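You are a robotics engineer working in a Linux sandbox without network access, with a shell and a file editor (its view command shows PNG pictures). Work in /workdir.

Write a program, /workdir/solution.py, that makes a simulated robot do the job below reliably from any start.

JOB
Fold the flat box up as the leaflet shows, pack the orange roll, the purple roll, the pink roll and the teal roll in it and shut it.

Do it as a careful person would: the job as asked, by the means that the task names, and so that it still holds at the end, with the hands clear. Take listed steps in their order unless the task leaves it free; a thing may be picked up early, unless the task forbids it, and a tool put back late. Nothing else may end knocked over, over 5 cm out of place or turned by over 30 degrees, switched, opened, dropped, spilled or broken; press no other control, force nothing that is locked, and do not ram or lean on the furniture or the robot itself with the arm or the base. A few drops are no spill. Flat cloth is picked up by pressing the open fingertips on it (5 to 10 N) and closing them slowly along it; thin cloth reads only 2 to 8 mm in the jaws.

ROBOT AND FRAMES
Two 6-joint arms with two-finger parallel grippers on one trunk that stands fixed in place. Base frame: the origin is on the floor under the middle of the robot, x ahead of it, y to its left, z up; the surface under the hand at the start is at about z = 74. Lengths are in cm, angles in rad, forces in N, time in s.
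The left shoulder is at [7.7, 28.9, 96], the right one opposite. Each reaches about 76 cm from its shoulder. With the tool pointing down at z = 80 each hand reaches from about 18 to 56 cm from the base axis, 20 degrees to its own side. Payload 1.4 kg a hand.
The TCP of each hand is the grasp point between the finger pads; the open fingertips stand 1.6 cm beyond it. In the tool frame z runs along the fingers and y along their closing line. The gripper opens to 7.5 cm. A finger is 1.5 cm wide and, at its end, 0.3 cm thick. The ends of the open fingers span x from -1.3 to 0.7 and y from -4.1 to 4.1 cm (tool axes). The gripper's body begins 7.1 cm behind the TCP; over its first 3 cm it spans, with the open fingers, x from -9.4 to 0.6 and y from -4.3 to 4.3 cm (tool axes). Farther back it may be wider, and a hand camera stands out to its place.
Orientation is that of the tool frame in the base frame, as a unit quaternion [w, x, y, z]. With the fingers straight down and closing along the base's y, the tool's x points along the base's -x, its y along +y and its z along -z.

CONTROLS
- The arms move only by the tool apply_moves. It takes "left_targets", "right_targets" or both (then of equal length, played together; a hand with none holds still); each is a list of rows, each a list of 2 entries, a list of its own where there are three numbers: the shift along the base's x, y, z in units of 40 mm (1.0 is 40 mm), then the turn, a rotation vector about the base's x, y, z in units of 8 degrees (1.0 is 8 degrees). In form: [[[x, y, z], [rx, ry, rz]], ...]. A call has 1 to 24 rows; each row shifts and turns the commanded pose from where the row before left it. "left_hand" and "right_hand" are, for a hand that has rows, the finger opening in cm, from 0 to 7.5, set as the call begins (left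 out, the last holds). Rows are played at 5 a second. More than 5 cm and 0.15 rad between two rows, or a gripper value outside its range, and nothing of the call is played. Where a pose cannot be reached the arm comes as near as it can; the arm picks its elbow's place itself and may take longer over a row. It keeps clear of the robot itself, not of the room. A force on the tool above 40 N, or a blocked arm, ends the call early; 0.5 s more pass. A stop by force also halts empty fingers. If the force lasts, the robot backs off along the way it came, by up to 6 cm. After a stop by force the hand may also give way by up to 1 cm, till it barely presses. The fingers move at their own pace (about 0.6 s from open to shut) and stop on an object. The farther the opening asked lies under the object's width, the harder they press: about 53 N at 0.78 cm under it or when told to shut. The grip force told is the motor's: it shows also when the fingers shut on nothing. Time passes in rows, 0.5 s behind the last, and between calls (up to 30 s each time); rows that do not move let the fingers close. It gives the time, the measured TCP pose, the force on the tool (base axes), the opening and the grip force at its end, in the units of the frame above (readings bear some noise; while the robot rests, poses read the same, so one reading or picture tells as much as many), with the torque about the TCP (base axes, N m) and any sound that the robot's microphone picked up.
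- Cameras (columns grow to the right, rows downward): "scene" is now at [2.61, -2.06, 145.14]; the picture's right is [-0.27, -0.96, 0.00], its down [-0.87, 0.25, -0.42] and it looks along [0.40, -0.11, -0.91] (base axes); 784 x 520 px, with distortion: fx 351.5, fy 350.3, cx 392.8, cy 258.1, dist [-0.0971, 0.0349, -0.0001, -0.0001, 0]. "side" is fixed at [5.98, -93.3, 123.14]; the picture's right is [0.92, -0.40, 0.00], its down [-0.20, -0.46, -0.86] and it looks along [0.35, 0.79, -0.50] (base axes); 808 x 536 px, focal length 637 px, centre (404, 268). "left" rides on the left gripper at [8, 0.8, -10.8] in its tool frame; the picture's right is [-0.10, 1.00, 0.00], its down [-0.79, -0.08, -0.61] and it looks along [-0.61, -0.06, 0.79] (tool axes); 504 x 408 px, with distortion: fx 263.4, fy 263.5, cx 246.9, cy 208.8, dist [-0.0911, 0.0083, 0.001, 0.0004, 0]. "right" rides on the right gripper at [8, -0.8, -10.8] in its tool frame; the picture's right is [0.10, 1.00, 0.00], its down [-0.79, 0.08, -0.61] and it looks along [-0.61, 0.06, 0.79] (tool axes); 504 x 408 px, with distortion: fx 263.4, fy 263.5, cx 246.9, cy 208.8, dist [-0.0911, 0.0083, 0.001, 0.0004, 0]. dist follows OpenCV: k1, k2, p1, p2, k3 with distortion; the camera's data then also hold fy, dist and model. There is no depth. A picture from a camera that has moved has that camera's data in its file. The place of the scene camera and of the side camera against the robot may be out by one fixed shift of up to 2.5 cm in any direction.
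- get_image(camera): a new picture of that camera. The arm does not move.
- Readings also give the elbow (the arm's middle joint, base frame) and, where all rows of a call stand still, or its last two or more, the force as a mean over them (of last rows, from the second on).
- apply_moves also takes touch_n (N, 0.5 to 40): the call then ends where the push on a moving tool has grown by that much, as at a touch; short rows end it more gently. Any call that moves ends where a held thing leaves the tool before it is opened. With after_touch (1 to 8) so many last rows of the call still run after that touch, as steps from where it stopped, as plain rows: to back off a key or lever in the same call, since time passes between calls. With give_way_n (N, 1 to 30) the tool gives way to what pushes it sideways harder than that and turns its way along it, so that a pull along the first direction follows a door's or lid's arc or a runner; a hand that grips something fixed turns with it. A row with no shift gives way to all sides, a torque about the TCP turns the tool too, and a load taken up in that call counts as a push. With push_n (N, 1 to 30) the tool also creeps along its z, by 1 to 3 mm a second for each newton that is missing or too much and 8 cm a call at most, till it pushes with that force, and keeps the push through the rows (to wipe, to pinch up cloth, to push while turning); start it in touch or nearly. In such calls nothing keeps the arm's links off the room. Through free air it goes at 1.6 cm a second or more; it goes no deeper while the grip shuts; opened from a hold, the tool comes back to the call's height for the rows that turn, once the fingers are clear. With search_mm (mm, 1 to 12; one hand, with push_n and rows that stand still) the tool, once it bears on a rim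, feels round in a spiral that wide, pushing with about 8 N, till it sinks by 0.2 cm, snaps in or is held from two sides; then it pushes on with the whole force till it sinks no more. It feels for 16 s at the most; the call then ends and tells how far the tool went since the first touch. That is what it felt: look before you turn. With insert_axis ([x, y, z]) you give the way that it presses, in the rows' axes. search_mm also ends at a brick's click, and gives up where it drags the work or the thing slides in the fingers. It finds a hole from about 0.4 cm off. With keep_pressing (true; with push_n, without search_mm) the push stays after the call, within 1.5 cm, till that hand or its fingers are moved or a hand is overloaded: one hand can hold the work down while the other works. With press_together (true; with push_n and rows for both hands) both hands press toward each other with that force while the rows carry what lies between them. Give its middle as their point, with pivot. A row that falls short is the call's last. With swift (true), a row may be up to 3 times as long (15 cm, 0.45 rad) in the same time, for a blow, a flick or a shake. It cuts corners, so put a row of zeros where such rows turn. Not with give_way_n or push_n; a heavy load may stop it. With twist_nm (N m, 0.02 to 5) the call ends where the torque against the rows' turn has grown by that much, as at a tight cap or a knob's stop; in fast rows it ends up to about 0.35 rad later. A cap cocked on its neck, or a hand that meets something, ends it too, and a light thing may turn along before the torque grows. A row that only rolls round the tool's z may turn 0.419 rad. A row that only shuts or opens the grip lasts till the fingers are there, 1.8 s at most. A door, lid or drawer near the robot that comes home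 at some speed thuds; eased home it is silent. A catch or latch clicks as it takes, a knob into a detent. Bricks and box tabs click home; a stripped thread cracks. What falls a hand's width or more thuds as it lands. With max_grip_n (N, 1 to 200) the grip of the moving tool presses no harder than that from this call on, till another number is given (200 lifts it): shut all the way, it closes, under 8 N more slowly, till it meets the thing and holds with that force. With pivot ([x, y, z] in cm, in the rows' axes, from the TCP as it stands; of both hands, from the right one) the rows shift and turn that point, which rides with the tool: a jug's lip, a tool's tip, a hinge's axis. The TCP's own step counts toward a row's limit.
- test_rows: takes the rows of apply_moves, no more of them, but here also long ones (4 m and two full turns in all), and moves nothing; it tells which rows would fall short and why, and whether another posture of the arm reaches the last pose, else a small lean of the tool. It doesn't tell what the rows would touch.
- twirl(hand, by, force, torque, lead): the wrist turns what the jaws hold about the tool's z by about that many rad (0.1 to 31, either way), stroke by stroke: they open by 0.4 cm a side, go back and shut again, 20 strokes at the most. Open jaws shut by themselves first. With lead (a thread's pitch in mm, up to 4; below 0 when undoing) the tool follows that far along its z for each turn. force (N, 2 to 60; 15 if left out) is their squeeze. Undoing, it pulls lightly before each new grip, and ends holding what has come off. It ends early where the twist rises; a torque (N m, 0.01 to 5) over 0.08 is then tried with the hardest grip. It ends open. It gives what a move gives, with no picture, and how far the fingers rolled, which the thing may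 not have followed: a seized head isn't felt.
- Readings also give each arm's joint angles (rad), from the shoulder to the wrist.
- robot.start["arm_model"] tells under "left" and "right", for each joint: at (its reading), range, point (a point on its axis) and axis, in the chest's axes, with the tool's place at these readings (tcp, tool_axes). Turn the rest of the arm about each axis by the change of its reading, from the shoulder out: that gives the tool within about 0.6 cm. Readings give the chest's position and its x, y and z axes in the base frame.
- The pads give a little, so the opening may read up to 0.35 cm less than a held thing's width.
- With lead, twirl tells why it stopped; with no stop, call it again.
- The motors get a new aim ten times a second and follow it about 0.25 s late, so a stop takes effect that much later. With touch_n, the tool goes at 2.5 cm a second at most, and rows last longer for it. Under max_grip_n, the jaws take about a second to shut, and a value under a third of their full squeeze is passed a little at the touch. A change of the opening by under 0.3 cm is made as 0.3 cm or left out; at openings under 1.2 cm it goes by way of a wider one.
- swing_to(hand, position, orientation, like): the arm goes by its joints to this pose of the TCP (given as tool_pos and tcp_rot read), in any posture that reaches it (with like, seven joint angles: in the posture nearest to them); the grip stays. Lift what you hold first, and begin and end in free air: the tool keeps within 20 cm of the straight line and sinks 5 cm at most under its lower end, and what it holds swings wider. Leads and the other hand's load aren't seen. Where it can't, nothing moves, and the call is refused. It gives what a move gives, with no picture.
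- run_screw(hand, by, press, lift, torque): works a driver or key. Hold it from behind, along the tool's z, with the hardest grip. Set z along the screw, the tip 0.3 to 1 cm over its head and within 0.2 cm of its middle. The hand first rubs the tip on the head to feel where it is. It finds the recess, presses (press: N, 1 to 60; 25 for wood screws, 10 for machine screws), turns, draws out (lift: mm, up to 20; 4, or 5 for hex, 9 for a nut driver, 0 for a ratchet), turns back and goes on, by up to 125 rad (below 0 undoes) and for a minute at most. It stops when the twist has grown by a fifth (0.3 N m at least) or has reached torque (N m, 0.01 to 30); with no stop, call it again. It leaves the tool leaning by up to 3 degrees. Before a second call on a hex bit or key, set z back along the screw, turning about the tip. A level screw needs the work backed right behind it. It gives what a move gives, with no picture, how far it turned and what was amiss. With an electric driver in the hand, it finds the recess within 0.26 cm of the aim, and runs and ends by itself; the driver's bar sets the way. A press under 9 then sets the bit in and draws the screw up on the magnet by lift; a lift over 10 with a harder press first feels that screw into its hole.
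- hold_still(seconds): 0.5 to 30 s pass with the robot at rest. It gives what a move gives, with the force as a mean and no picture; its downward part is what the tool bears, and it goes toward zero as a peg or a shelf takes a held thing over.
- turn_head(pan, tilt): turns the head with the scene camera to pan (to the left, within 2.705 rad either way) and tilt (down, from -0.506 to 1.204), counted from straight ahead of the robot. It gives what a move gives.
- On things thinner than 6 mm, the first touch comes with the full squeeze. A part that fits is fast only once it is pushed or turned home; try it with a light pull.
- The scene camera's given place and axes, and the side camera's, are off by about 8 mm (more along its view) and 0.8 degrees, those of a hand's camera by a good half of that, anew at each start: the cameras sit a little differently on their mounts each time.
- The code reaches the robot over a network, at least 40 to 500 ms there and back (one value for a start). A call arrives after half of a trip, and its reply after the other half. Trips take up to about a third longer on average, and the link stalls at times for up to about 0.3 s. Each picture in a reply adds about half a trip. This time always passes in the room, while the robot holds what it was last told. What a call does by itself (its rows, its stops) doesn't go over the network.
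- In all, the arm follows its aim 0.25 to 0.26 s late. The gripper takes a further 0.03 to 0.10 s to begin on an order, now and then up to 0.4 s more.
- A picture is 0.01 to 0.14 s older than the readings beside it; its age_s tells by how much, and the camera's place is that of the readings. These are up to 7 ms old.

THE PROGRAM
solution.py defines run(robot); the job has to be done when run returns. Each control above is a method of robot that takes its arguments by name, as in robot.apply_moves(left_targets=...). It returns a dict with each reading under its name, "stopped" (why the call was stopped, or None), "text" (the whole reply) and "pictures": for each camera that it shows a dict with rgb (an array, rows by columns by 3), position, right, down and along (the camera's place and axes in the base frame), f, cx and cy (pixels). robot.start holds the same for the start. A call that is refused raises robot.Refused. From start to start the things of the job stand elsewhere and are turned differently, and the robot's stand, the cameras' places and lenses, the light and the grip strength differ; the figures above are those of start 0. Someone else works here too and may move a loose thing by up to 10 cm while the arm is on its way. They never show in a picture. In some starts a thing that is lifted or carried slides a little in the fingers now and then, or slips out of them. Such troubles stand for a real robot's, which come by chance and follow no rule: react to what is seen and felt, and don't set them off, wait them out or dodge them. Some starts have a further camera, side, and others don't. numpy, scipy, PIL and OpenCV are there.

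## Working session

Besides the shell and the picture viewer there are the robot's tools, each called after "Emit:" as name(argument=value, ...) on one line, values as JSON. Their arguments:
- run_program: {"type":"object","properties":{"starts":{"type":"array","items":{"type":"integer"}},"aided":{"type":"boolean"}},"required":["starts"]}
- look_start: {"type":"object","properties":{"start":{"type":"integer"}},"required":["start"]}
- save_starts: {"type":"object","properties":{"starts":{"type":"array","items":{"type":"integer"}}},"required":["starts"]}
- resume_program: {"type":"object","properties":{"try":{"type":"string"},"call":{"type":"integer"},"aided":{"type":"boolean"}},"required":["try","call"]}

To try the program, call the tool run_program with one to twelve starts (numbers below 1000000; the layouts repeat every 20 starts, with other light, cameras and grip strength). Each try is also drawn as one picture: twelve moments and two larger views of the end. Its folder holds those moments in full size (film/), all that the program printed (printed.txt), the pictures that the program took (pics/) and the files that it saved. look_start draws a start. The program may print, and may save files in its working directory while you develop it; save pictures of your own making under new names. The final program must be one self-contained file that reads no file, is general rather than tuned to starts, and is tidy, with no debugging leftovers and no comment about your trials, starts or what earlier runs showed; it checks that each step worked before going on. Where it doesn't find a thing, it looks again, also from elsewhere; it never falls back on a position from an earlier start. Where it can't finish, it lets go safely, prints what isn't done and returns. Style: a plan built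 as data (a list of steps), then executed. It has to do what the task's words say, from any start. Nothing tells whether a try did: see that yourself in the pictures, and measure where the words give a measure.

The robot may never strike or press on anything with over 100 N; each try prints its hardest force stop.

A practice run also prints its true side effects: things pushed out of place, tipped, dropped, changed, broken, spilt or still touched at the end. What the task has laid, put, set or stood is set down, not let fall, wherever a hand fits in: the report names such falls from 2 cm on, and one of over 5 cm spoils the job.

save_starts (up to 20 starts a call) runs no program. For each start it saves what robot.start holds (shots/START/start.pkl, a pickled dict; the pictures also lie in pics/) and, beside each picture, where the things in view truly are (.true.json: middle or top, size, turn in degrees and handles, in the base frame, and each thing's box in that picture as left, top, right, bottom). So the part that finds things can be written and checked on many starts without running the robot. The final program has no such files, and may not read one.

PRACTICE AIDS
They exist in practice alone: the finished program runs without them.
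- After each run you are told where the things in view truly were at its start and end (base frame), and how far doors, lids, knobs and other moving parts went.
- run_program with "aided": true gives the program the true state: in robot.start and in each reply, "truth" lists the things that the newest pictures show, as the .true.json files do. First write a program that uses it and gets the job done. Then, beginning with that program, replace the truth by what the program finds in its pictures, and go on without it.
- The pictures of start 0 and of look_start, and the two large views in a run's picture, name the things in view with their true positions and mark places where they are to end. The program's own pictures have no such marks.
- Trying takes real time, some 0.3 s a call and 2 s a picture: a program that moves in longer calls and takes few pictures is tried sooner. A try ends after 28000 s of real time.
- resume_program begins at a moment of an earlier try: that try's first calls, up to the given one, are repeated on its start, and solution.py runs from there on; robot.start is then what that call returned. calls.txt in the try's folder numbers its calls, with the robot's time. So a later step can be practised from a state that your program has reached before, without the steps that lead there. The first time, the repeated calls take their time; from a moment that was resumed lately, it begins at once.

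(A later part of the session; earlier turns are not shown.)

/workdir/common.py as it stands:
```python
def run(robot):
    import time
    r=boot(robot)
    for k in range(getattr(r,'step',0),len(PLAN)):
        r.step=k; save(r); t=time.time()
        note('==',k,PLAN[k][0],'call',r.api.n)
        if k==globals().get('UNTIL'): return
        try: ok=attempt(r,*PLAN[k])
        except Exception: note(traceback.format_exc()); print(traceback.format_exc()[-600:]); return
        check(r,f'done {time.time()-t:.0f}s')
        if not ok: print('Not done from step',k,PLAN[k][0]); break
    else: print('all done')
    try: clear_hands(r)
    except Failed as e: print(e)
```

```bash
cd /workdir; grep -h -E "FOLD|FAILED|STOP" runs/102_start*/notes.txt | cut -c6-280
```

```text
fs 0>17 rest 6 S20 t0 | -2:0 o6.2 g4 F-2,27 c2 | 2:10 o6.0 g16 F7,21 | 8:18 o6.0 g16 F7,20 | 13:6 o5.2 g0 F4,19 b-0.3
fs 3>20 rest 8 S3 t-0 | -1:6 o6.2 g7 F-2,27 c1 | 4:16 o6.2 g3 F6,22 | 9:21 o5.6 g6 F7,20 b-0.2 | 16:8 o3.6 g0 F4,18 b-0.4
ns 0>0 rest 1 S20 t-4 | -2:0 o5.2 g0 F-3,24 c3 | 3:1 o5.2 g0 F4,22
ns 0>26 rest 8 S20 t-0 | -2:1 o6.6 g7 F-0,25 c0 | 2:11 o6.4 g16 F6,27 | 7:20 o6.3 g16 F6,26 | 12:28 o6.2 g16 F4,27
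ns 8>47 rest 16 S5 t-2 | -1:8 o7.0 g6 F6,25 c-4 | 3:16 o7.0 g4 F5,27 | 7:19 o6.5 g12 F5,26 | 12:26 o6.3 g19 F6,26 | 17:32 o5.9 g8 F4,25 b-0.2 | 22:39 o5.5 g8 F6,24 b-0.3
iw 0>36 rest 0 -0 S12 t-2 | -2:0+-0 o5.9 g5 F1,25 c1 | 3:3+3 o5.6 g10 F5,21 | 9:7+6 o5.6 g8 F7,21 | 15:11+11 o5.5 g10 F6,19 | 21:15+14 o5.4 g6 F7,20
iw 6>36 rest 0 -0 S12 t-2 | -1:0+-0 o6.9 g13 F6,21 c-4 | 3:3+2 o6.9 g13 F5,20 | 7:6+6 o6.9 g11 F6,21 | 11:10+9 o6.8 g9 F6,21 | 15:13+13 o6.7 g12 F6,21
iw 6>23 rest 0 -0 S3 t-2 | -1:0+-0 o6.9 g6 F5,21 c-4 | 4:3+2 o6.8 g5 F5,21 | 8:7+6 o6.8 g4 F6,21 | 13:0+-0 o5.2 g0 F3,19 b-0.2
fwg 0>9 rest 0 S20 t0 | -3:0 o6.6 g8 F-1,26 c0 | 1:9 o6.2 g16 F8,21 | 5:0 o5.5 g0 F6,21
fwg 0>17 rest 1 S20 t0 | -3:0 o5.8 g13 F-0,28 c0 | 2:8 o5.6 g20 F5,22 | 6:16 o5.6 g19 F7,20 | 10:1 o5.2 g0 F6,18
fwg 3>12 rest 2 S5 t-2 | -1:1 o6.2 g5 F0,26 c1 | 3:9 o6.1 g6 F7,21 | 7:2 o5.5 g0 F6,21
nwg 0>17 rest 0 S20 t-2 | -3:0 o6.2 g7 F-1,22 c1 | 1:7 o5.9 g16 F6,26 | 6:14 o5.8 g16 F7,25 | 10:0 o5.1 g0 F5,25
nwg 3>18 rest 0 S20 t-2 | -1:0 o6.1 g15 F1,24 c-1 | 2:6 o5.9 g16 F6,25 | 6:14 o5.9 g16 F7,25 | 10:0 o5.5 g0 F6,25
nwg 3>12 rest 1 S3 t-2 | -1:0 o6.3 g3 F-2,23 c2 | 3:6 o6.3 g3 F6,25 | 7:1 o3.5 g0 F2,22
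flap 0>26 rest 5 S20 t-2 | -3:0 o6.0 g9 F0,25 c0 | 1:6 o5.7 g16 F6,22 | 6:14 o5.5 g13 F6,21 | 10:22 o5.4 g9 F6,20
flap 8>48 rest 12 S5 t-2 | -1:7 o7.0 g6 F5,22 c-2 | 2:10 o6.9 g6 F5,20 | 6:14 o6.9 g4 F5,21 | 9:21 o6.9 g2 F6,21 | 12:29 o6.6 g7 F6,21 | 15:35 o6.5 g3 F7,21
fs 0>0 rest 1 S20 t-2 | -2:0 o5.2 g0 F-2,25 c3 | 3:2 o5.2 g0 F4,20
fs 0>26 rest 6 S20 t-0 | -2:1 o5.5 g12 F1,27 c-0 | 3:8 o5.4 g10 F5,22 | 8:17 o5.4 g8 F6,22 | 14:24 o5.3 g3 F7,22
fs 8>46 rest 14 S5 t-2 | -1:6 o6.6 g6 F6,21 c-2 | 3:11 o6.6 g5 F6,22 | 8:17 o6.6 g3 F7,23 | 12:23 o6.2 g5 F7,21 b-0.2 | 17:30 o5.9 g8 F6,21 b-0.3 | 22:34 o5.4 g10 F5,19 b-0.6
ns 0>26 rest 6 S20 t-2 | -2:0 o6.0 g13 F1,24 c-0 | 3:7 o5.9 g16 F6,26 | 8:15 o5.8 g17 F6,25 | 13:24 o5.8 g17 F6,25
ns 8>47 rest 14 S3 t-2 | -1:6 o6.7 g7 F6,25 c-4 | 3:11 o6.7 g5 F6,25 | 8:17 o6.6 g3 F7,24 | 12:25 o6.6 g6 F6,25 | 17:31 o6.2 g5 F4,24 b-0.2 | 21:38 o5.7 g4 F5,24 b-0.4
iw 0>36 rest 2 -1 S12 t-2 | -2:0+-0 o6.2 g7 F1,25 c1 | 3:4+3 o5.9 g8 F6,21 | 9:8+8 o5.6 g7 F7,21 | 15:12+12 o5.5 g14 F6,20 | 21:18+15 o5.4 g9 F7,20
iw 6>36 rest 2 -0 S12 t-2 | -1:2+-1 o6.8 g15 F5,20 c-3 | 3:4+2 o6.8 g14 F5,22 | 7:8+5 o6.8 g11 F5,21 | 11:12+9 o6.7 g8 F5,20 | 15:16+13 o6.6 g11 F6,21
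iw 6>64 rest 12 3 S5 t-2 | -1:2+-0 o7.0 g6 F6,21 c-3 | 4:5+2 o7.0 g6 F5,21 | 8:10+6 o6.9 g2 F6,21 | 13:14+10 o6.6 g5 F5,20 b-0.2 | 18:17+14 o6.2 g9 F7,20 b-0.3 | 24:23+15 o5.8 g5 F6,19 b-0.5 | 30:28+15 o5.4 g3 F8,19 b-0.8 | 37:33+17 o5.0 g3 F9,20 b-1.2
fwg 0>26 rest 6 S20 t-0 | -3:0 o5.8 g8 F-0,26 c1 | 2:9 o5.6 g17 F6,21 | 6:17 o5.5 g13 F7,21 | 10:25 o5.4 g10 F6,21
fwg 8>32 rest 9 S3 t-2 | -1:7 o7.2 g4 F6,22 c-3 | 2:13 o7.2 g2 F7,23 | 5:21 o7.1 g7 F6,24 | 9:28 o7.0 g3 F6,23 | 12:9 o5.4 g0 F4,22
nwg 0>0 rest 2 S20 t-4 | -3:0 o5.2 g0 F-2,22 c3 | 2:2 o5.2 g0 F4,21
nwg 0>26 rest 8 S20 t-0 | -3:1 o6.1 g10 F1,25 c0 | 1:10 o6.0 g16 F7,24 | 6:19 o5.9 g17 F6,25 | 10:28 o5.8 g16 F6,25
nwg 8>47 rest 14 S5 t-2 | -1:10 o6.9 g7 F6,24 c-4 | 2:16 o6.8 g5 F6,24 | 6:21 o6.8 g4 F6,26 | 9:26 o6.7 g3 F7,25 | 12:32 o6.4 g14 F4,24 | 16:39 o6.0 g13 F5,24
flap 0>26 rest 5 S20 t-2 | -3:0 o5.8 g10 F1,26 c1 | 2:6 o5.6 g24 F5,22 | 6:14 o5.6 g21 F5,22 | 10:23 o5.5 g16 F6,22
flap 8>47 rest 14 S3 t-2 | -1:5 o6.8 g7 F3,21 c-2 | 2:9 o6.8 g6 F5,20 | 6:16 o6.8 g5 F6,21 | 9:22 o6.6 g12 F6,22 | 13:29 o6.2 g6 F5,20 | 16:37 o5.8 g4 F7,20 b-0.3
fs 0>26 rest 6 S20 t0 | -2:0 o5.8 g11 F-0,25 c1 | 3:9 o5.6 g17 F6,21 | 8:18 o5.5 g14 F6,21 | 14:26 o5.5 g9 F6,20
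fs 8>32 rest 8 S3 t-0 | -1:7 o6.9 g4 F6,21 c-3 | 3:12 o6.9 g3 F6,21 | 7:19 o6.5 g4 F6,21 | 12:26 o6.5 g2 F7,21 | 17:8 o4.2 g0 F5,21 b-0.4
ns 0>26 rest 6 S20 t-2 | -2:0 o5.9 g11 F2,24 c-1 | 3:7 o5.9 g16 F6,24 | 8:15 o5.8 g16 F7,25 | 13:24 o5.7 g16 F7,24
ns 8>47 rest 16 S5 t-2 | -1:7 o7.0 g10 F5,25 c-4 | 3:13 o7.0 g8 F6,25 | 7:21 o6.9 g3 F7,25 | 12:25 o6.5 g13 F5,26 | 16:33 o6.2 g3 F7,25 | 21:40 o5.8 g4 F7,24 b-0.2
iw 0>17 rest 0 0 S12 t-2 | -2:0+-0 o6.0 g5 F1,24 c2 | 3:4+3 o5.7 g9 F6,20 | 9:7+7 o5.3 g5 F6,20 b-0.2 | 16:12+11 o5.2 g1 F7,19 b-0.2
iw 0>26 rest 0 -0 S12 t-2 | -2:0+-0 o5.9 g6 F1,25 c1 | 3:4+3 o5.6 g10 F5,20 | 9:8+8 o5.5 g17 F7,24 | 15:12+10 o5.2 g2 F6,20 b-0.2 | 22:0+-0 o5.2 g0 F7,19 b-0.2
iw 3>21 rest 0 -0 S3 t-2 | -1:0+-0 o6.0 g2 F0,25 c2 | 4:3+3 o5.7 g6 F6,21 | 11:8+7 o5.7 g3 F7,19 | 17:0+-0 o4.1 g0 F5,19
fwg 0>9 rest 0 S20 t-0 | -3:0 o5.4 g10 F2,24 c1 | 2:8 o5.3 g7 F5,20 | 6:0 o5.2 g0 F6,20
fwg 0>9 rest 0 S20 t0 | -3:0 o6.0 g16 F4,27 c-1 | 1:10 o5.9 g16 F6,23 | 6:0 o5.2 g0 F4,22
fwg 3>12 rest 1 S5 t-2 | -1:0 o5.5 g7 F-0,25 c1 | 3:9 o5.5 g5 F6,20 | 8:1 o3.6 g0 F4,20
nwg 0>9 rest 0 S20 t-0 | -3:0 o6.3 g16 F1,22 c-1 | 1:10 o6.2 g18 F6,23 | 5:0 o5.5 g0 F4,23
nwg 0>0 rest 1 S20 t-4 | -3:0 o5.3 g0 F-2,22 c3 | 2:1 o5.2 g0 F4,20
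nwg 3>12 rest 0 S3 t-2 | -1:0 o6.1 g12 F0,24 c-0 | 3:10 o5.9 g6 F5,24 | 8:0 o4.7 g0 F3,22
flap 0>17 rest 0 S20 t-2 | -3:0 o5.5 g13 F2,24 c0 | 2:5 o5.4 g6 F6,20 | 6:13 o5.3 g4 F6,20 | 11:0 o5.2 g0 F6,19
flap 3>18 rest 0 S20 t-2 | -1:1 o5.4 g9 F3,24 c0 | 2:6 o5.3 g4 F6,22 | 7:12 o5.3 g4 F5,21 | 11:0 o5.2 g0 F6,21
flap 3>30 rest 5 S5 t-2 | -1:1 o5.7 g3 F0,24 c2 | 3:6 o5.5 g12 F5,17 | 8:15 o5.0 g9 F6,20 b-0.2 | 14:24 o4.9 g4 F7,19 b-0.2 | 19:5 o3.7 g0 F6,19
D the right arm cannot reach there
ns 0>26 rest 6 S20 t-0 | -2:0 o5.7 g15 F3,23 c-2 | 3:9 o5.7 g19 F5,25 | 8:17 o5.6 g16 F6,26 | 14:25 o5.5 g12 F6,26
ns 8>32 rest 7 S3 t-2 | -1:6 o6.8 g3 F4,25 c-4 | 3:11 o6.8 g3 F6,25 | 8:17 o6.7 g6 F6,26 | 12:24 o6.7 g2 F6,25 | 16:7 o4.7 g0 F3,22
iw 0>36 rest 1 -1 S12 t-2 | -2:0+-0 o6.3 g6 F-0,27 c1 | 3:4+3 o6.0 g12 F6,21 | 9:8+7 o6.0 g10 F6,21 | 14:12+12 o5.9 g14 F6,20 | 20:17+15 o5.8 g9 F5,21
iw 6>36 rest 2 -1 S12 t-2 | -1:1+-1 o7.2 g14 F5,22 c-4 | 3:4+1 o7.2 g14 F5,22 | 7:8+5 o7.2 g11 F4,20 | 11:12+8 o7.1 g8 F6,21 | 15:15+12 o7.0 g12 F5,21
iw 6>31 rest 2 -1 S5 t-2 | -1:2+-1 o6.8 g6 F5,21 c-3 | 4:6+2 o6.8 g5 F4,22 | 8:10+6 o6.8 g3 F5,22 | 13:13+10 o6.2 g7 F5,22 b-0.2 | 19:2+-1 o4.9 g0 F4,19 b-0.3
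fwg 0>17 rest 4 S20 t0 | -3:0 o6.2 g17 F0,25 c-1 | 1:9 o6.1 g20 F7,20 | 5:17 o6.1 g17 F6,20 | 9:4 o5.2 g0 F5,18
fwg 3>12 rest 5 S3 t-0 | -1:5 o6.4 g18 F3,28 c-1 | 3:13 o6.3 g4 F6,21 | 7:5 o6.2 g0 F6,20
nwg 0>17 rest 2 S20 t-2 | -3:0 o5.6 g16 F0,23 c-1 | 2:8 o5.5 g14 F6,26 | 6:16 o5.5 g11 F6,27 | 10:2 o5.2 g0 F5,25
210 stopped in row 2 (right hand): the force on the tool passed its limit at 40 N (the readings are from after the
nwg 3>12 rest 3 S5 t-4 | -1:2 o6.2 g3 F-2,21 c1 | 3:12 o6.1 g5 F6,25 | 7:3 o6.0 g0 F5,25
flap 0>26 rest 3 S20 t-4 | -3:0 o5.5 g3 F2,24 c2 | 2:3 o5.4 g11 F5,20 | 6:12 o5.4 g9 F6,20 | 11:19 o5.3 g7 F7,19
flap 8>32 rest 6 S3 t-4 | -1:3 o6.8 g3 F4,21 c-2 | 2:6 o6.5 g7 F5,21 | 6:14 o6.4 g5 F7,21 | 10:20 o6.4 g2 F6,21 | 13:6 o3.7 g0 F1,19
```

```bash
cd /workdir && wc -l src/*.py devbot.py common.py && cat mk.sh && cat src/e_roll.py
```

```text
   280 src/a_geom.py
   196 src/b_vision.py
    93 src/b_where.py
   373 src/c_robot.py
    43 src/d_fold.py
   297 src/e_roll.py
   129 src/f_twist.py
   189 src/g_front.py
   104 src/g_pack.py
   221 src/h_lid.py
   134 src/i_slide.py
   244 src/j_plan.py
    97 devbot.py
    14 common.py
  2414 total
#!/bin/bash
cd /workdir; cat src/[a-y]_*.py devbot.py common.py $1 > solution.py; python3 -m py_compile solution.py


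# ---------------------------------------------------------------- folding a panel off the table

STICKS, SLIDES = 36, 62  # slants between a panel and a pad: below one its edge sticks, above the other it slides
PRESS, INWARD = 22, 4    # how the thumb bears on the card, N
CREASE_YIELD = 1.25      # N cm for each cm of crease
CREASE_LENGTH = {name: 3.5 if "ear" in name else 15 if "wing" in name else 14.4 if name == "flap" else 16 for name in NAMES}
WIDTH = {"far side": 3.92, "near side": 3.92, "front wall": 3.89, "wall top": .68, "inner wall": 3.71,
         "back wall": 3.92, "lid": 16.27, "flap": 3.1, "far wing": 3.1, "near wing": 3.1}


def springs_back_to(angle):
    return np.maximum(.6 * (angle - 13), 0)


def crease_torque(name, angle, rest):
    return CREASE_YIELD * CREASE_LENGTH[name] * np.clip((angle - rest) / (15 + rest / 1.5), -1, 1)


def heading(degrees):
    return vec(cos(degrees), sin(degrees))


def cross(a, b):
    return a[0] * b[1] - a[1] * b[0]


class Section:
    """A hand in a cut across a chain of panels. Points are (out, up) from the first crease, which lies on the table."""

    def __init__(self, robot, arm, chain, along, lean, flip):
        self.robot, self.arm, self.chain = robot, arm, chain
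        self.along, self.lean, self.flip, self.tilt = along, lean, flip, 0
        self.widths = np.array([WIDTH[name] for name in chain])
        self.aim()

    def aim(self):
        middle, self.axis = self.robot.box.crease(self.chain[0])
        self.axis = unit(self.axis * [1, 1, 0])
        self.middle, self.out = middle + self.axis * self.along, np.cross(UP, self.axis)
        self.rests = np.array([self.robot.box.angles[name] for name in self.chain])

    def point(self, out, up):
        return self.middle + self.out * out + UP * up

    def pose(self, point, roll, side=0, back=0):
        """The hand with its fingertips' line through point, which lies side cm outward of the jaws' middle."""
        R = tool(self.out, roll, self.lean, self.flip)
        corner = .55 * np.sign(self.lean * self.flip)
        return placed(self.point(*(point + back * heading(roll + 90))), R, (corner, self.flip * side, TIP))

    def thumbed(self, roll, opening, thumb, back=0):
        return self.pose(thumb, roll + self.tilt, -opening / 2, back)

    def bear(self, roll, opening, thumb, force, twist=0, **options):
        """Roll the hand about the thumb, which exerts a force on the card."""
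        goal = self.thumbed(roll, opening, thumb)
        self.robot.move(self.arm, goal, load=self.load(goal, thumb, force, twist), **options)

    def load(self, pose, point, force, twist=0):
        """A force (out, up) at a point, and a torque that folds."""
        return wrench(self.out * force[0] + UP * force[1], self.point(*point) - pose[0]) + np.r_[0, 0, 0, self.axis * twist]

    def bent(self, total):
        """The creases' angles where they share alike in raising the last panel to this angle."""
        return self.rests + (total - self.rests.sum()) / len(self.chain)

    def corners(self, angles):
        slopes = np.cumsum(angles)
        return np.cumsum(np.c_[np.r_[0, self.widths * cos(slopes)], np.r_[0, self.widths * sin(slopes)]], 0)

    def edge(self, angles):
        """The outer rim of the last panel's edge."""
        return self.corners(angles)[-1] + HALF * heading(sum(angles) - 90)

    def grip(self, total, inset, depth, steepest=90):
        """The roll, the opening and the thumb's place that hold the panel at an angle; None if there are none.

        The thumb stands inset from the crease. The edge sticks depth up the other pad until the panel slants
        enough to let it slide.
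        """
        roll, way, deep = 0, heading(total), .38 * self.widths.sum()

        def roll_for(depth):
            roll = np.degrees(np.arctan2(*edge[::-1]) - np.arcsin(min(1, depth / np.linalg.norm(edge))))
            return roll if total - roll < 90 else np.degrees(np.arctan2(*(edge - depth * way)[::-1]))

        for _ in range(2):
            thumb = vec(-inset, HALF + .28 * sin(np.clip(roll, 0, steepest)))
            edge = self.edge(self.bent(total)) - thumb
            roll = roll_for(np.interp(total - roll_for(depth), (SLIDES, SLIDES + 25), (depth, deep)))
        locked, roll = roll > steepest > total - SLIDES, min(roll, steepest)
        opening = edge @ heading(roll) if total - roll < 90 else cross(edge, way) / sin(total - roll)
        return None if locked or opening < 1.3 or edge @ heading(roll) < .45 else (roll, opening, thumb)

    def pinch(self, angles, roll, depth, back=0):
        """With the edge depth up the outer pad and the inner fingertip on the panel: the pose and the opening."""
        slant = min(sum(angles) - roll, 90)
        opening = (depth * cos(slant) + 2 * HALF) / sin(slant)
        return self.pose(self.edge(angles), roll, opening / 2, back - depth), opening

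    def bending(self, pose, angles, press):
        """The load that bends the creases while it keeps the first one on the table."""
        return self.load(pose, (0, 0), (0, -press), crease_torque(self.chain[0], angles[0], self.rests[0]))

    def room(self, poses, opening, press=5, also=()):
        """For each pose how well the arm takes it; negative if it does not."""
        q = joints_of(self.arm, poses)
        touching = [PANELS[self.chain[0]][0]] + family(self.chain[0]) + list(also)
        room = np.minimum(self.arm.margin(q) * 10 - .5, 3 * (self.middle[0] - SURE_TABLE))
        reached = room > 0
        if reached.any():
            room[reached] = np.minimum(room[reached], self.robot.clearance(self.arm, q[reached], opening, None, touching, False, press) - .3)
        return room


def sections(robot, chain, leans=range(-30, 31, 10)):
    return [Section(robot, arm, chain, along, lean, flip)
            for arm in robot.arms.values() for along in (0, -1.5, 1.5, -3, 3) for lean in leans for flip in (1, -1)]


def first_grip(cut):
    """How far behind the crease the thumb can stand, and how far up the other pad the edge then lies."""
    width, rest = cut.widths.sum(), cut.rests.sum()
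    share, opening = (.38, WIDE - .5) if rest < 50 else (.6, 6.6)
    depth = np.clip(cut.edge(cut.rests)[1], 0, share * width)
    return next(d for d in np.arange(width + 1.5, 0, -.05) if cut.grip(rest, d, depth)[1] < opening), depth


def plan_thumb(robot, chain):
    """The hand and its place that fold a chain best. A panel that lies nearly flat only rises with an upright hand."""
    flat = sum(robot.box.angles[name] for name in chain) < 9
    cuts = sections(robot, chain, (0,) if flat else (0, -10, 10, -20, 20))
    inset, depth = first_grip(cuts[0])
    first, opening, thumb = cuts[0].grip(cuts[0].rests.sum(), inset, depth)
    rolls = np.r_[first, np.arange(38, first, -5.)[::-1]]

    def rate(cut):
        poses = [cut.thumbed(first, opening, thumb, 7)] + [cut.thumbed(roll, opening, thumb) for roll in rolls]
        rooms = np.minimum.accumulate(cut.room(poses, WIDE, PRESS))[1:]
        cut.steepest, room = rolls[rooms > 0].max(initial=0), rooms[rolls >= 20][0]
        return (room > 0) * (min(room, 1.5) / 4 + cut.steepest / 45 - abs(cut.lean) / 150 - abs(cut.along) / 70)

    return best_of(cuts, rate)


def plant_thumb(robot, chain, tilt):
    """Press one finger on the card behind a crease, with the other just outside the panel's edge."""
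    cut = planned(robot, plan_thumb, chain)
    arm, (inset, depth), cut.tilt = cut.arm, first_grip(cut), tilt
    roll, opening, thumb = cut.grip(cut.rests.sum(), inset, depth)
    note("thumb", chain, arm.name, cut.along, cut.lean, cut.flip, cut.steepest, f"rest {cut.rests.sum():.0f} inset {inset:.1f} depth {depth:.1f}")
    robot.make_way(arm, [cut.thumbed(roll, WIDE, thumb, 7), cut.thumbed(cut.steepest, opening, thumb)])
    robot.travel(arm, cut.thumbed(roll, WIDE, thumb, 7), WIDE)
    robot.look(arm.name)
    cut.aim()
    robot.move(arm, cut.thumbed(roll, WIDE, thumb, 1.2), step=1, wait=1)
    robot.settle(arm, .25)
    cut.middle += UP * robot.land(arm, cut.thumbed(roll, WIDE, thumb))
    for share in (.5, 1):
        cut.bear(roll, WIDE, thumb, (0, -PRESS * share), wait=3)
    while arm.felt[3:] @ cut.axis > 0 and cut.tilt < 4:     # the load is still on the other finger
        cut.tilt += 1
        cut.middle -= UP * WIDE * sin(1)
        cut.bear(roll, WIDE, thumb, (0, -PRESS), wait=1)
    return cut, inset, depth


def lift_thumb(robot, cut, inset, roll, reached):
    thumb, opening = vec(-inset, 2 * HALF), WIDE if reached > 70 else cut.arm.opening + .6
    for press in (.5 * PRESS, 1):
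        cut.bear(min(roll, 25), opening, thumb, (0, -press), swing=7, grip=opening, squeeze=20, wait=2)
    robot.rise(cut.arm)
    robot.box = robot.box.folded(dict(zip(cut.chain, np.maximum(cut.rests, springs_back_to(cut.bent(reached))))))


def fold(robot, chain, squeeze, most):
    """With the thumb planted, the other finger carries a panel's edge up by friction; the angle that it got to."""
    cut, inset, depth = plant_thumb(robot, chain, -3)
    arm, reached, squash = cut.arm, cut.rests.sum(), .015 * squeeze
    roll, opening, thumb = cut.grip(reached, inset, depth)
    cut.bear(roll, opening, thumb, (-INWARD, -PRESS), grip=opening - (1.6 if squeeze > 8 else 3.2), squeeze=squeeze, wait=5)
    if depth < .1:
        cut.bear(roll - 1.5, opening, thumb, (-INWARD, -PRESS), wait=1)
    cut.tilt -= .5
    T0(cut, roll, squeeze)
    inset += np.clip(arm.opening + squash - opening, -.8, .3)
    for total in np.linspace(reached, most, 1 + int(np.ceil((most - reached) / 9)))[1:]:
        grip = inset > .2 and cut.grip(total, inset, depth, cut.steepest)
        if not grip:
            break
        roll, opening, thumb = grip
        try:
            cut.bear(roll, opening, thumb, (-INWARD, -PRESS), 25, swing=3.5)
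        except Stopped:
            break
        slipped = max(opening - squash - arm.opening, 0) / cos(roll)
        T1(cut, roll, total, slipped)
        if arm.squeeze < 1.2 or slipped > 1:
            break
        inset, reached = inset - slipped, total - 14 * slipped * sin(roll)
        cut.middle -= cut.out * slipped
    lift_thumb(robot, cut, inset, roll, reached)
    T2(cut, reached)
    return reached


def flatten(robot, chain, most):
    """Push a steep panel over to the angle most: with the thumb planted, the other fingertip pushes its face."""
    cut, inset, depth = plant_thumb(robot, chain, -1.5)
    arm, reached, roll, cut.tilt = cut.arm, cut.rests.sum(), 0, 0
    for total in np.linspace(reached, most, 8)[1:]:
        grip = cut.grip(total, inset, depth, cut.steepest)
        if not grip:
            break
        roll, opening, thumb = grip
        try:
            cut.bear(roll, opening, thumb, (-2, -PRESS), 10, swing=4.5, grip=opening - .25, squeeze=20, wait=1)
        except Stopped:
            break
        trace(f"total {total:.0f} roll {roll:.0f} opening {opening:.2f} wider {arm.opening + .25 - opening:.2f} inset {inset:.2f}")
        reached = total
    lift_thumb(robot, cut, inset, roll, reached)
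    return arm


def take_edge(robot, cut, roll, depth, closed, press):
    """Straddle a raised edge and shut the jaws on it, while the panel rises to the angles closed."""
    arm = cut.arm
    robot.travel(arm, cut.pinch(cut.rests, roll, depth, depth + 5)[0], 6)
    robot.look(arm.name)
    cut.aim()
    pose, opening = cut.pinch(cut.rests, roll, depth)
    robot.move(arm, cut.pinch(cut.rests, roll, depth, depth + 1)[0], step=1, grip=opening + 1.2, wait=1)
    robot.settle(arm, .25)
    if cut.edge(cut.rests)[1] - depth * cos(roll) < .4:
        cut.middle += UP * robot.land(arm, pose)
    else:
        robot.move(arm, pose, step=.4, wait=2)
    for share in (1 / 3, 2 / 3, 1):
        cut.middle += UP * .1
        angles = cut.rests + (closed - cut.rests) * share
        pose, opening = cut.pinch(angles, roll, depth)
        robot.move(arm, pose, load=cut.bending(pose, angles, press), grip=opening * (opening > 1.2), squeeze=200, step=.6, wait=2)
    if not arm.pinches():
        robot.box = robot.box.folded(dict.fromkeys(cut.chain, 2 / len(cut.chain)))
        raise Failed(f"the fingers missed the {cut.chain[-1]}")


def steer(robot, cut, start, end, depth, press, wait=0):
    """Bend a pinched panel's chain from one set of angles to another."""
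    count = max(1, int(np.ceil(max(np.abs(np.cumsum(end - start)).max() / 20, np.linalg.norm(cut.edge(end) - cut.edge(start)) / 5))))
    for i in range(count):
        stages = [start + (end - start) * (i + share) / count for share in (.25, .5, .75, 1)]
        poses = [cut.pinch(angles, sum(angles) - 90, depth)[0] for angles in stages]
        robot.move(cut.arm, *poses, swing=9, step=3, load=cut.bending(poses[-1], stages[-1], press), wait=wait * (i == count - 1))
        cut.rests = np.maximum(cut.rests, springs_back_to(stages[-1]))


def pinch_depth(cut, roll):
    """How far up the outer pad a raised edge can be taken."""
    return min(2.2, (cut.edge(cut.rests)[1] + HALF) / cos(roll), (cut.widths[-1] - .6) * sin(cut.rests.sum() - roll))


def plan_curl(robot, chain):
    rolls = np.arange(-25, 76, 5.)

    def rate(cut):
        turning = cut.room([cut.pinch(cut.bent(90 + roll), roll, 2)[0] for roll in rolls], 1)
        entering = cut.room([cut.pinch(cut.rests, roll, pinch_depth(cut, roll), back)[0] for roll in rolls[:6] for back in (0, 6)], 6)
        starts = np.flatnonzero(np.minimum(turning[:6], entering.reshape(-1, 2).min(1)) > 0)
        if not len(starts):
            return 0
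        first = starts[np.abs(rolls[starts] - np.clip(cut.rests.sum() - 40, -25, 0)).argmin()]
        cut.rolls = rolls[first], rolls[first + np.argmax(np.r_[turning[first:], -1] < 0) - 1]
        return (cut.rolls[1] - .4 * max(cut.rolls[0] - cut.rests.sum() + 40, 0) - abs(cut.lean) / 6 - abs(cut.along) / 3) / 35

    return best_of(sections(robot, chain), rate)


def curl(robot, chain):
    """Pinch a raised panel and turn it over, so that it springs back to a steep angle."""
    cut = planned(robot, plan_curl, chain)
    arm, (first, last), press = cut.arm, cut.rolls, 5
    depth = pinch_depth(cut, first)
    note("curl", chain, arm.name, cut.along, cut.lean, cut.flip, first, last, round(depth, 1))
    closed, over = cut.bent(90 + first), cut.bent(90 + last)
    robot.make_way(arm, [cut.pinch(cut.bent(90 + roll), roll, depth, back)[0] for roll in (first, last / 2, last) for back in (0, 7)])
    take_edge(robot, cut, first, depth, closed, press)
    steer(robot, cut, closed, over, depth, press, wait=2)
    eased = cut.bent(max(cut.rests.sum(), 90 + first))
    steer(robot, cut, over, eased, depth, 1, wait=1)
    robot.move(arm, grip=3, wait=3)
    robot.move(arm, cut.pinch(eased, sum(eased) - 90, depth, depth + 4)[0], step=1.2, grip=4)
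    robot.box = robot.box.folded(dict(zip(chain, cut.rests)))
    return arm
```

```bash
cd /workdir && cat src/j_plan.py
```

```text
# ---------------------------------------------------------------- the steps

HEAD_POSES = (-.15, 1.08), (-.45, 1.0), (.15, 1.0), (-.15, .85)
# Views of the blank for each hand: a place in box axes, and the hand's heading, roll and lean.
VIEWS = {"right": (((2, 0, 16), 0, 0, 0), ((0, -4, 8), 90, 15, 0), ((-2, -8, 8), -60, -20, 0), ((0, -18, 9), 0, 15, -20)),
         "left": (((0, 6, 14), -50, 0, -15), ((0, 8, 9), 0, -20, 0), ((0, 8, 9), -110, 15, -20))}
EARS = "far front ear", "near front ear", "far back ear", "near back ear"
SPRUNG = {"front wall": 52, "wall top": 54, "inner wall": 63, "far side": 85, "near side": 85}
RAISED = {"back wall": 22, "lid": 1, "flap": 50}
LID_SHAPES = RAISED, {"back wall": 50, "lid": 28, "flap": 50}, {"back wall": 54, "lid": 58, "flap": 50}, {"back wall": 89, "lid": 92, "flap": 86}
UNTOUCHED = (38.5, -17, -7)     # where the search for a good place begins


def clear_hands(robot):
    """Put back a roll that is held, let go of the box and park both hands."""
    arm, grasp = robot.carrying or (None, None)
    if arm and holds_roll(arm):
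        robot.travel(arm, lifted(grasp, OVER_WALLS))
        set_down(robot, arm, grasp)
    robot.carrying = None
    for arm in sorted(robot.arms.values(), key=lambda arm: arm is robot.bracing):
        if arm is robot.bracing:
            let_go(robot)
        elif robot.box and robot.clearance(arm, arm.goal, arm.opening, other=False) < 1.5:
            robot.move(arm, grip=WIDE if arm.opening > 4 else 3.5, squeeze=200, wait=4)
            p, R = arm.pose(arm.goal)
            if arm.margin(arm.joints(p - 4 * R[:, 2], R), 0) > 0:
                robot.move(arm, (p - 4 * R[:, 2], R), step=1)
            robot.rise(arm)
    for name in ("right", "left"):
        robot.park(robot.arms[name])


def see_box(robot, view):
    """Find the box in a scene picture, wherever it has got to; the view, placed against it."""
    known = robot.box
    shapes = [known.folded(shape) for shape in LID_SHAPES] if known and known.angles["back wall"] > 10 else [known]
    guesses = [box for box in [find_box(view, shape) for shape in shapes] + shapes if box]
    if not guesses:
        raise Failed("the box cannot be seen")
    return robot.look("scene", slid=1.5, guesses=guesses, view=view)


def find_things(robot):
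    """With the hands clear, find the box, the leaflet and the rolls; the head turns further if one is not seen."""
    clear_hands(robot)
    robot.rolls = {colour: place for colour, place in robot.rolls.items() if colour in robot.packed}
    for pan, tilt in HEAD_POSES:
        robot.take(robot.api.turn_head(pan=pan, tilt=tilt))
        try:
            view = see_box(robot, robot.view("scene"))
        except Failed as trouble:
            missing = str(trouble)
            continue
        see_packed(robot, view)
        robot.leaflet = robot.leaflet or find_leaflet(view)
        missing = [f"the {colour} roll" for colour in SPOTS if colour not in robot.rolls] + ["the leaflet"] * (not robot.leaflet)
        if not missing:
            return
        missing = " and ".join(missing) + " cannot be seen"
    raise Failed(missing)


def survey(robot):
    robot.leaflet = None
    find_things(robot)
    robot.tray = list(robot.rolls.values())


def calibrate(robot, name):
    """Look at the blank in several postures, which tells how far the arm's readings are off."""
    arm, lens = robot.arms[name], copy.copy(robot.arms[name].first_view)

    def serves(pose):
        lens.eye, lens.R = pose[0] + pose[1] @ arm.camera[0], pose[1] @ arm.camera[1]
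        return merit(robot, arm, [pose]) > 1 and len(card_edges(lens, robot.box)[0]) > 120

    robot.park(robot.other(arm))
    for spot, angle, roll, lean in VIEWS[name]:
        poses = (placed(robot.box.at(spot + vec(x, y, 0)), tool(turn(UP, angle + swung) @ Y, roll, lean + more))
                 for x in (0, -4, 4) for y in (0, 5, 10) for swung in (0, -25, 25) for more in (0, -15, -30, -45, 15))
        for pose in itertools.islice(filter(serves, poses), 1):
            robot.travel(arm, pose, WIDE)
            robot.look(name, slid=0)
    note("cal", name, np.degrees(arm.offset).round(1))


def panel_needs(robot, name):
    stages = (0, plan_thumb), (18, plan_curl), (75, plan_thumb)
    return [({name: angle}, planner, [name]) for angle, planner in stages if angle > robot.box.angles[name] - 30]


def lift_off(robot, chain):
    """Fold a chain of panels until its edge stays high enough to be pinched."""
    for _ in range(14):
        before = sum(robot.box.angles[name] for name in chain)
        if before >= 14:
            return
        arm = fold(robot, chain)
        check(robot, "fold")
        known = robot.box
        if sum(known.angles[name] for name in chain) < before + 1:
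            robot.look(arm.name, {chain[0]: (0, 100)})
            check(robot, "stuck")
            if robot.box.angles[chain[0]] < 28:
                robot.box = robot.box.folded(known.angles)
    raise Failed(f"the {chain[-1]} does not come off the table")


def stand_up(robot, name, wanted, least, wished):
    """Fold a panel until it stays upright by itself."""
    make_room(robot, panel_needs(robot, name), wished)
    pushes = 0
    for _ in range(6):
        if robot.box.angles[name] >= wanted or (pushes >= 2 and robot.box.angles[name] >= least):
            return
        lift_off(robot, [name])
        steep = robot.box.angles[name] >= 52
        arm = flatten(robot, [name], 166 + 4 * min(pushes, 2)) if steep else curl(robot, [name])
        pushes += steep
        check(robot, "pass")
        robot.look(arm.name, {name: (50 if steep else 20, 104)})
        check(robot, "seen")
    raise Failed(f"the {name} does not stay up")


def turn_ear(robot, name, least):
    make_room(robot, [({}, plan_ear, ear) for ear in EARS if robot.box.angles[ear] < 40], UNTOUCHED, .7)
    for _ in range(2):
        fold_ear(robot, name)
        if robot.box.angles[name] >= least:
            return
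    raise Failed(f"the {name} does not stay in")


def front_needs(robot):
    return [({"wall top": 9, "inner wall": 8}, plan_raise)] * (robot.box.angles["front wall"] < 15) + [({"front wall": 25, "wall top": 45}, plan_roll)]


def lift_front(robot):
    let_go(robot)
    if robot.box.angles["front wall"] < 15:
        if robot.box.angles["wall top"] + robot.box.angles["inner wall"] < 14:
            make_room(robot, [({}, plan_thumb, FRONT[1:])], (38.5, -15, -10))
        lift_off(robot, FRONT[1:])
        make_room(robot, front_needs(robot), (37, -14, -15), .7)
        raise_front(robot)


def lock_front(robot):
    """Roll the inner wall in and press it home; a click tells that the tabs are in."""
    for _ in range(4):
        if robot.box.angles["front wall"] < 80:
            make_room(robot, [({}, plan_roll)], (37, -14, -15), .5)
            arm = roll_front(robot)
            robot.look(arm.name, slid=1, guesses=[robot.box, robot.box.folded(SPRUNG)])
            check(robot, "rolled")
        if robot.box.angles["front wall"] > 80:
            arm = press_home(robot)
            robot.look(arm.name, guesses=[robot.box, robot.box.folded(SPRUNG)])
            check(robot, "pressed")
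            if robot.clicks >= 2 and robot.box.angles["front wall"] > 80:
                return
    if robot.box.angles["front wall"] < 80:
        raise Failed("the tabs do not go into their slots")


def last_needs(robot, angles):
    return [(angles, plan_lid)] + [(angles, plan_carry, colour) for colour in SPOTS if colour not in robot.packed]


def lift_back(robot):
    if robot.box.angles["back wall"] < 10:
        flap = [({}, plan_thumb, ["flap"])] * (robot.box.angles["flap"] < 14)
        make_room(robot, flap + [({"flap": max(17, robot.box.angles["flap"])}, plan_back)] + last_needs(robot, RAISED), (37, -12, 0))
        lift_off(robot, ["flap"])
        arm = raise_back(robot)
        check(robot, "back")
        robot.look(arm.name, {"back wall": (0, 45), "flap": (20, 80)})
    if robot.box.angles["back wall"] < 10:
        raise Failed("the back wall does not stay up")


def pack(robot, *colours):
    for colour in colours:
        for _ in range(3):
            if colour not in robot.packed and colour in robot.rolls:
                carry(robot, colour)
        if np.abs(robot.box.local(robot.rolls.get(colour, (0, 99)))).max() > 5.6:
            raise Failed(f"the {colour} roll is not seen in the box")
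        robot.packed.add(colour)


def is_shut(box):
    return box.angles["back wall"] + box.angles["lid"] > 165


def close(robot):
    """Shut the lid, and see with the hands clear that it stays shut."""
    if not is_shut(robot.box):
        make_room(robot, [({}, plan_lid)], (35, -12, 0), .6)
        shut_lid(robot)
        find_things(robot)
    if not is_shut(robot.box):
        raise Failed("the lid springs open")


PLAN = [
    ("find the blank, the rolls and the leaflet", survey),
    ("measure the right arm", calibrate, "right"),
    ("measure the left arm", calibrate, "left"),
    ("measure again where the things are", survey),
    ("fold the far side up", stand_up, "far side", 83, 74, UNTOUCHED),
    ("fold the near side up", stand_up, "near side", 83, 74, UNTOUCHED),
    ("fold the far back ear in", turn_ear, "far back ear", 78),
    ("fold the far front ear in", turn_ear, "far front ear", 62),
    ("fold the near front ear in", turn_ear, "near front ear", 62),
    ("fold the near back ear in", turn_ear, "near back ear", 78),
    ("fold the front wall up", lift_front),
    ("roll the inner wall in and lock its tabs", lock_front),
    ("fold the far wing in", stand_up, "far wing", 87, 80, (39, -12, 0)),
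    ("fold the near wing in", stand_up, "near wing", 87, 80, (39, -12, 0)),
    ("fold the flap in and the back wall up", lift_back),
    *((f"pack the {colour} roll", pack, colour) for colour in ("orange", "purple", "pink", "teal")),
    ("see that all rolls lie at their places", pack, *SPOTS),
    ("shut the lid", close),
]


def attempt(robot, text, action, *arguments):
    """Do a step; after a mishap, clear the hands, look round and try again. Tells whether it worked."""
    for again in range(5):
        try:
            if again and action is not survey:
                find_things(robot)
            action(robot, *arguments)
            return True
        except (Failed, robot.api.Refused) as trouble:
            print(f"Trying to {text}: {trouble}")
            note("FAILED", trouble)
            check(robot, "failed")
    return False
```

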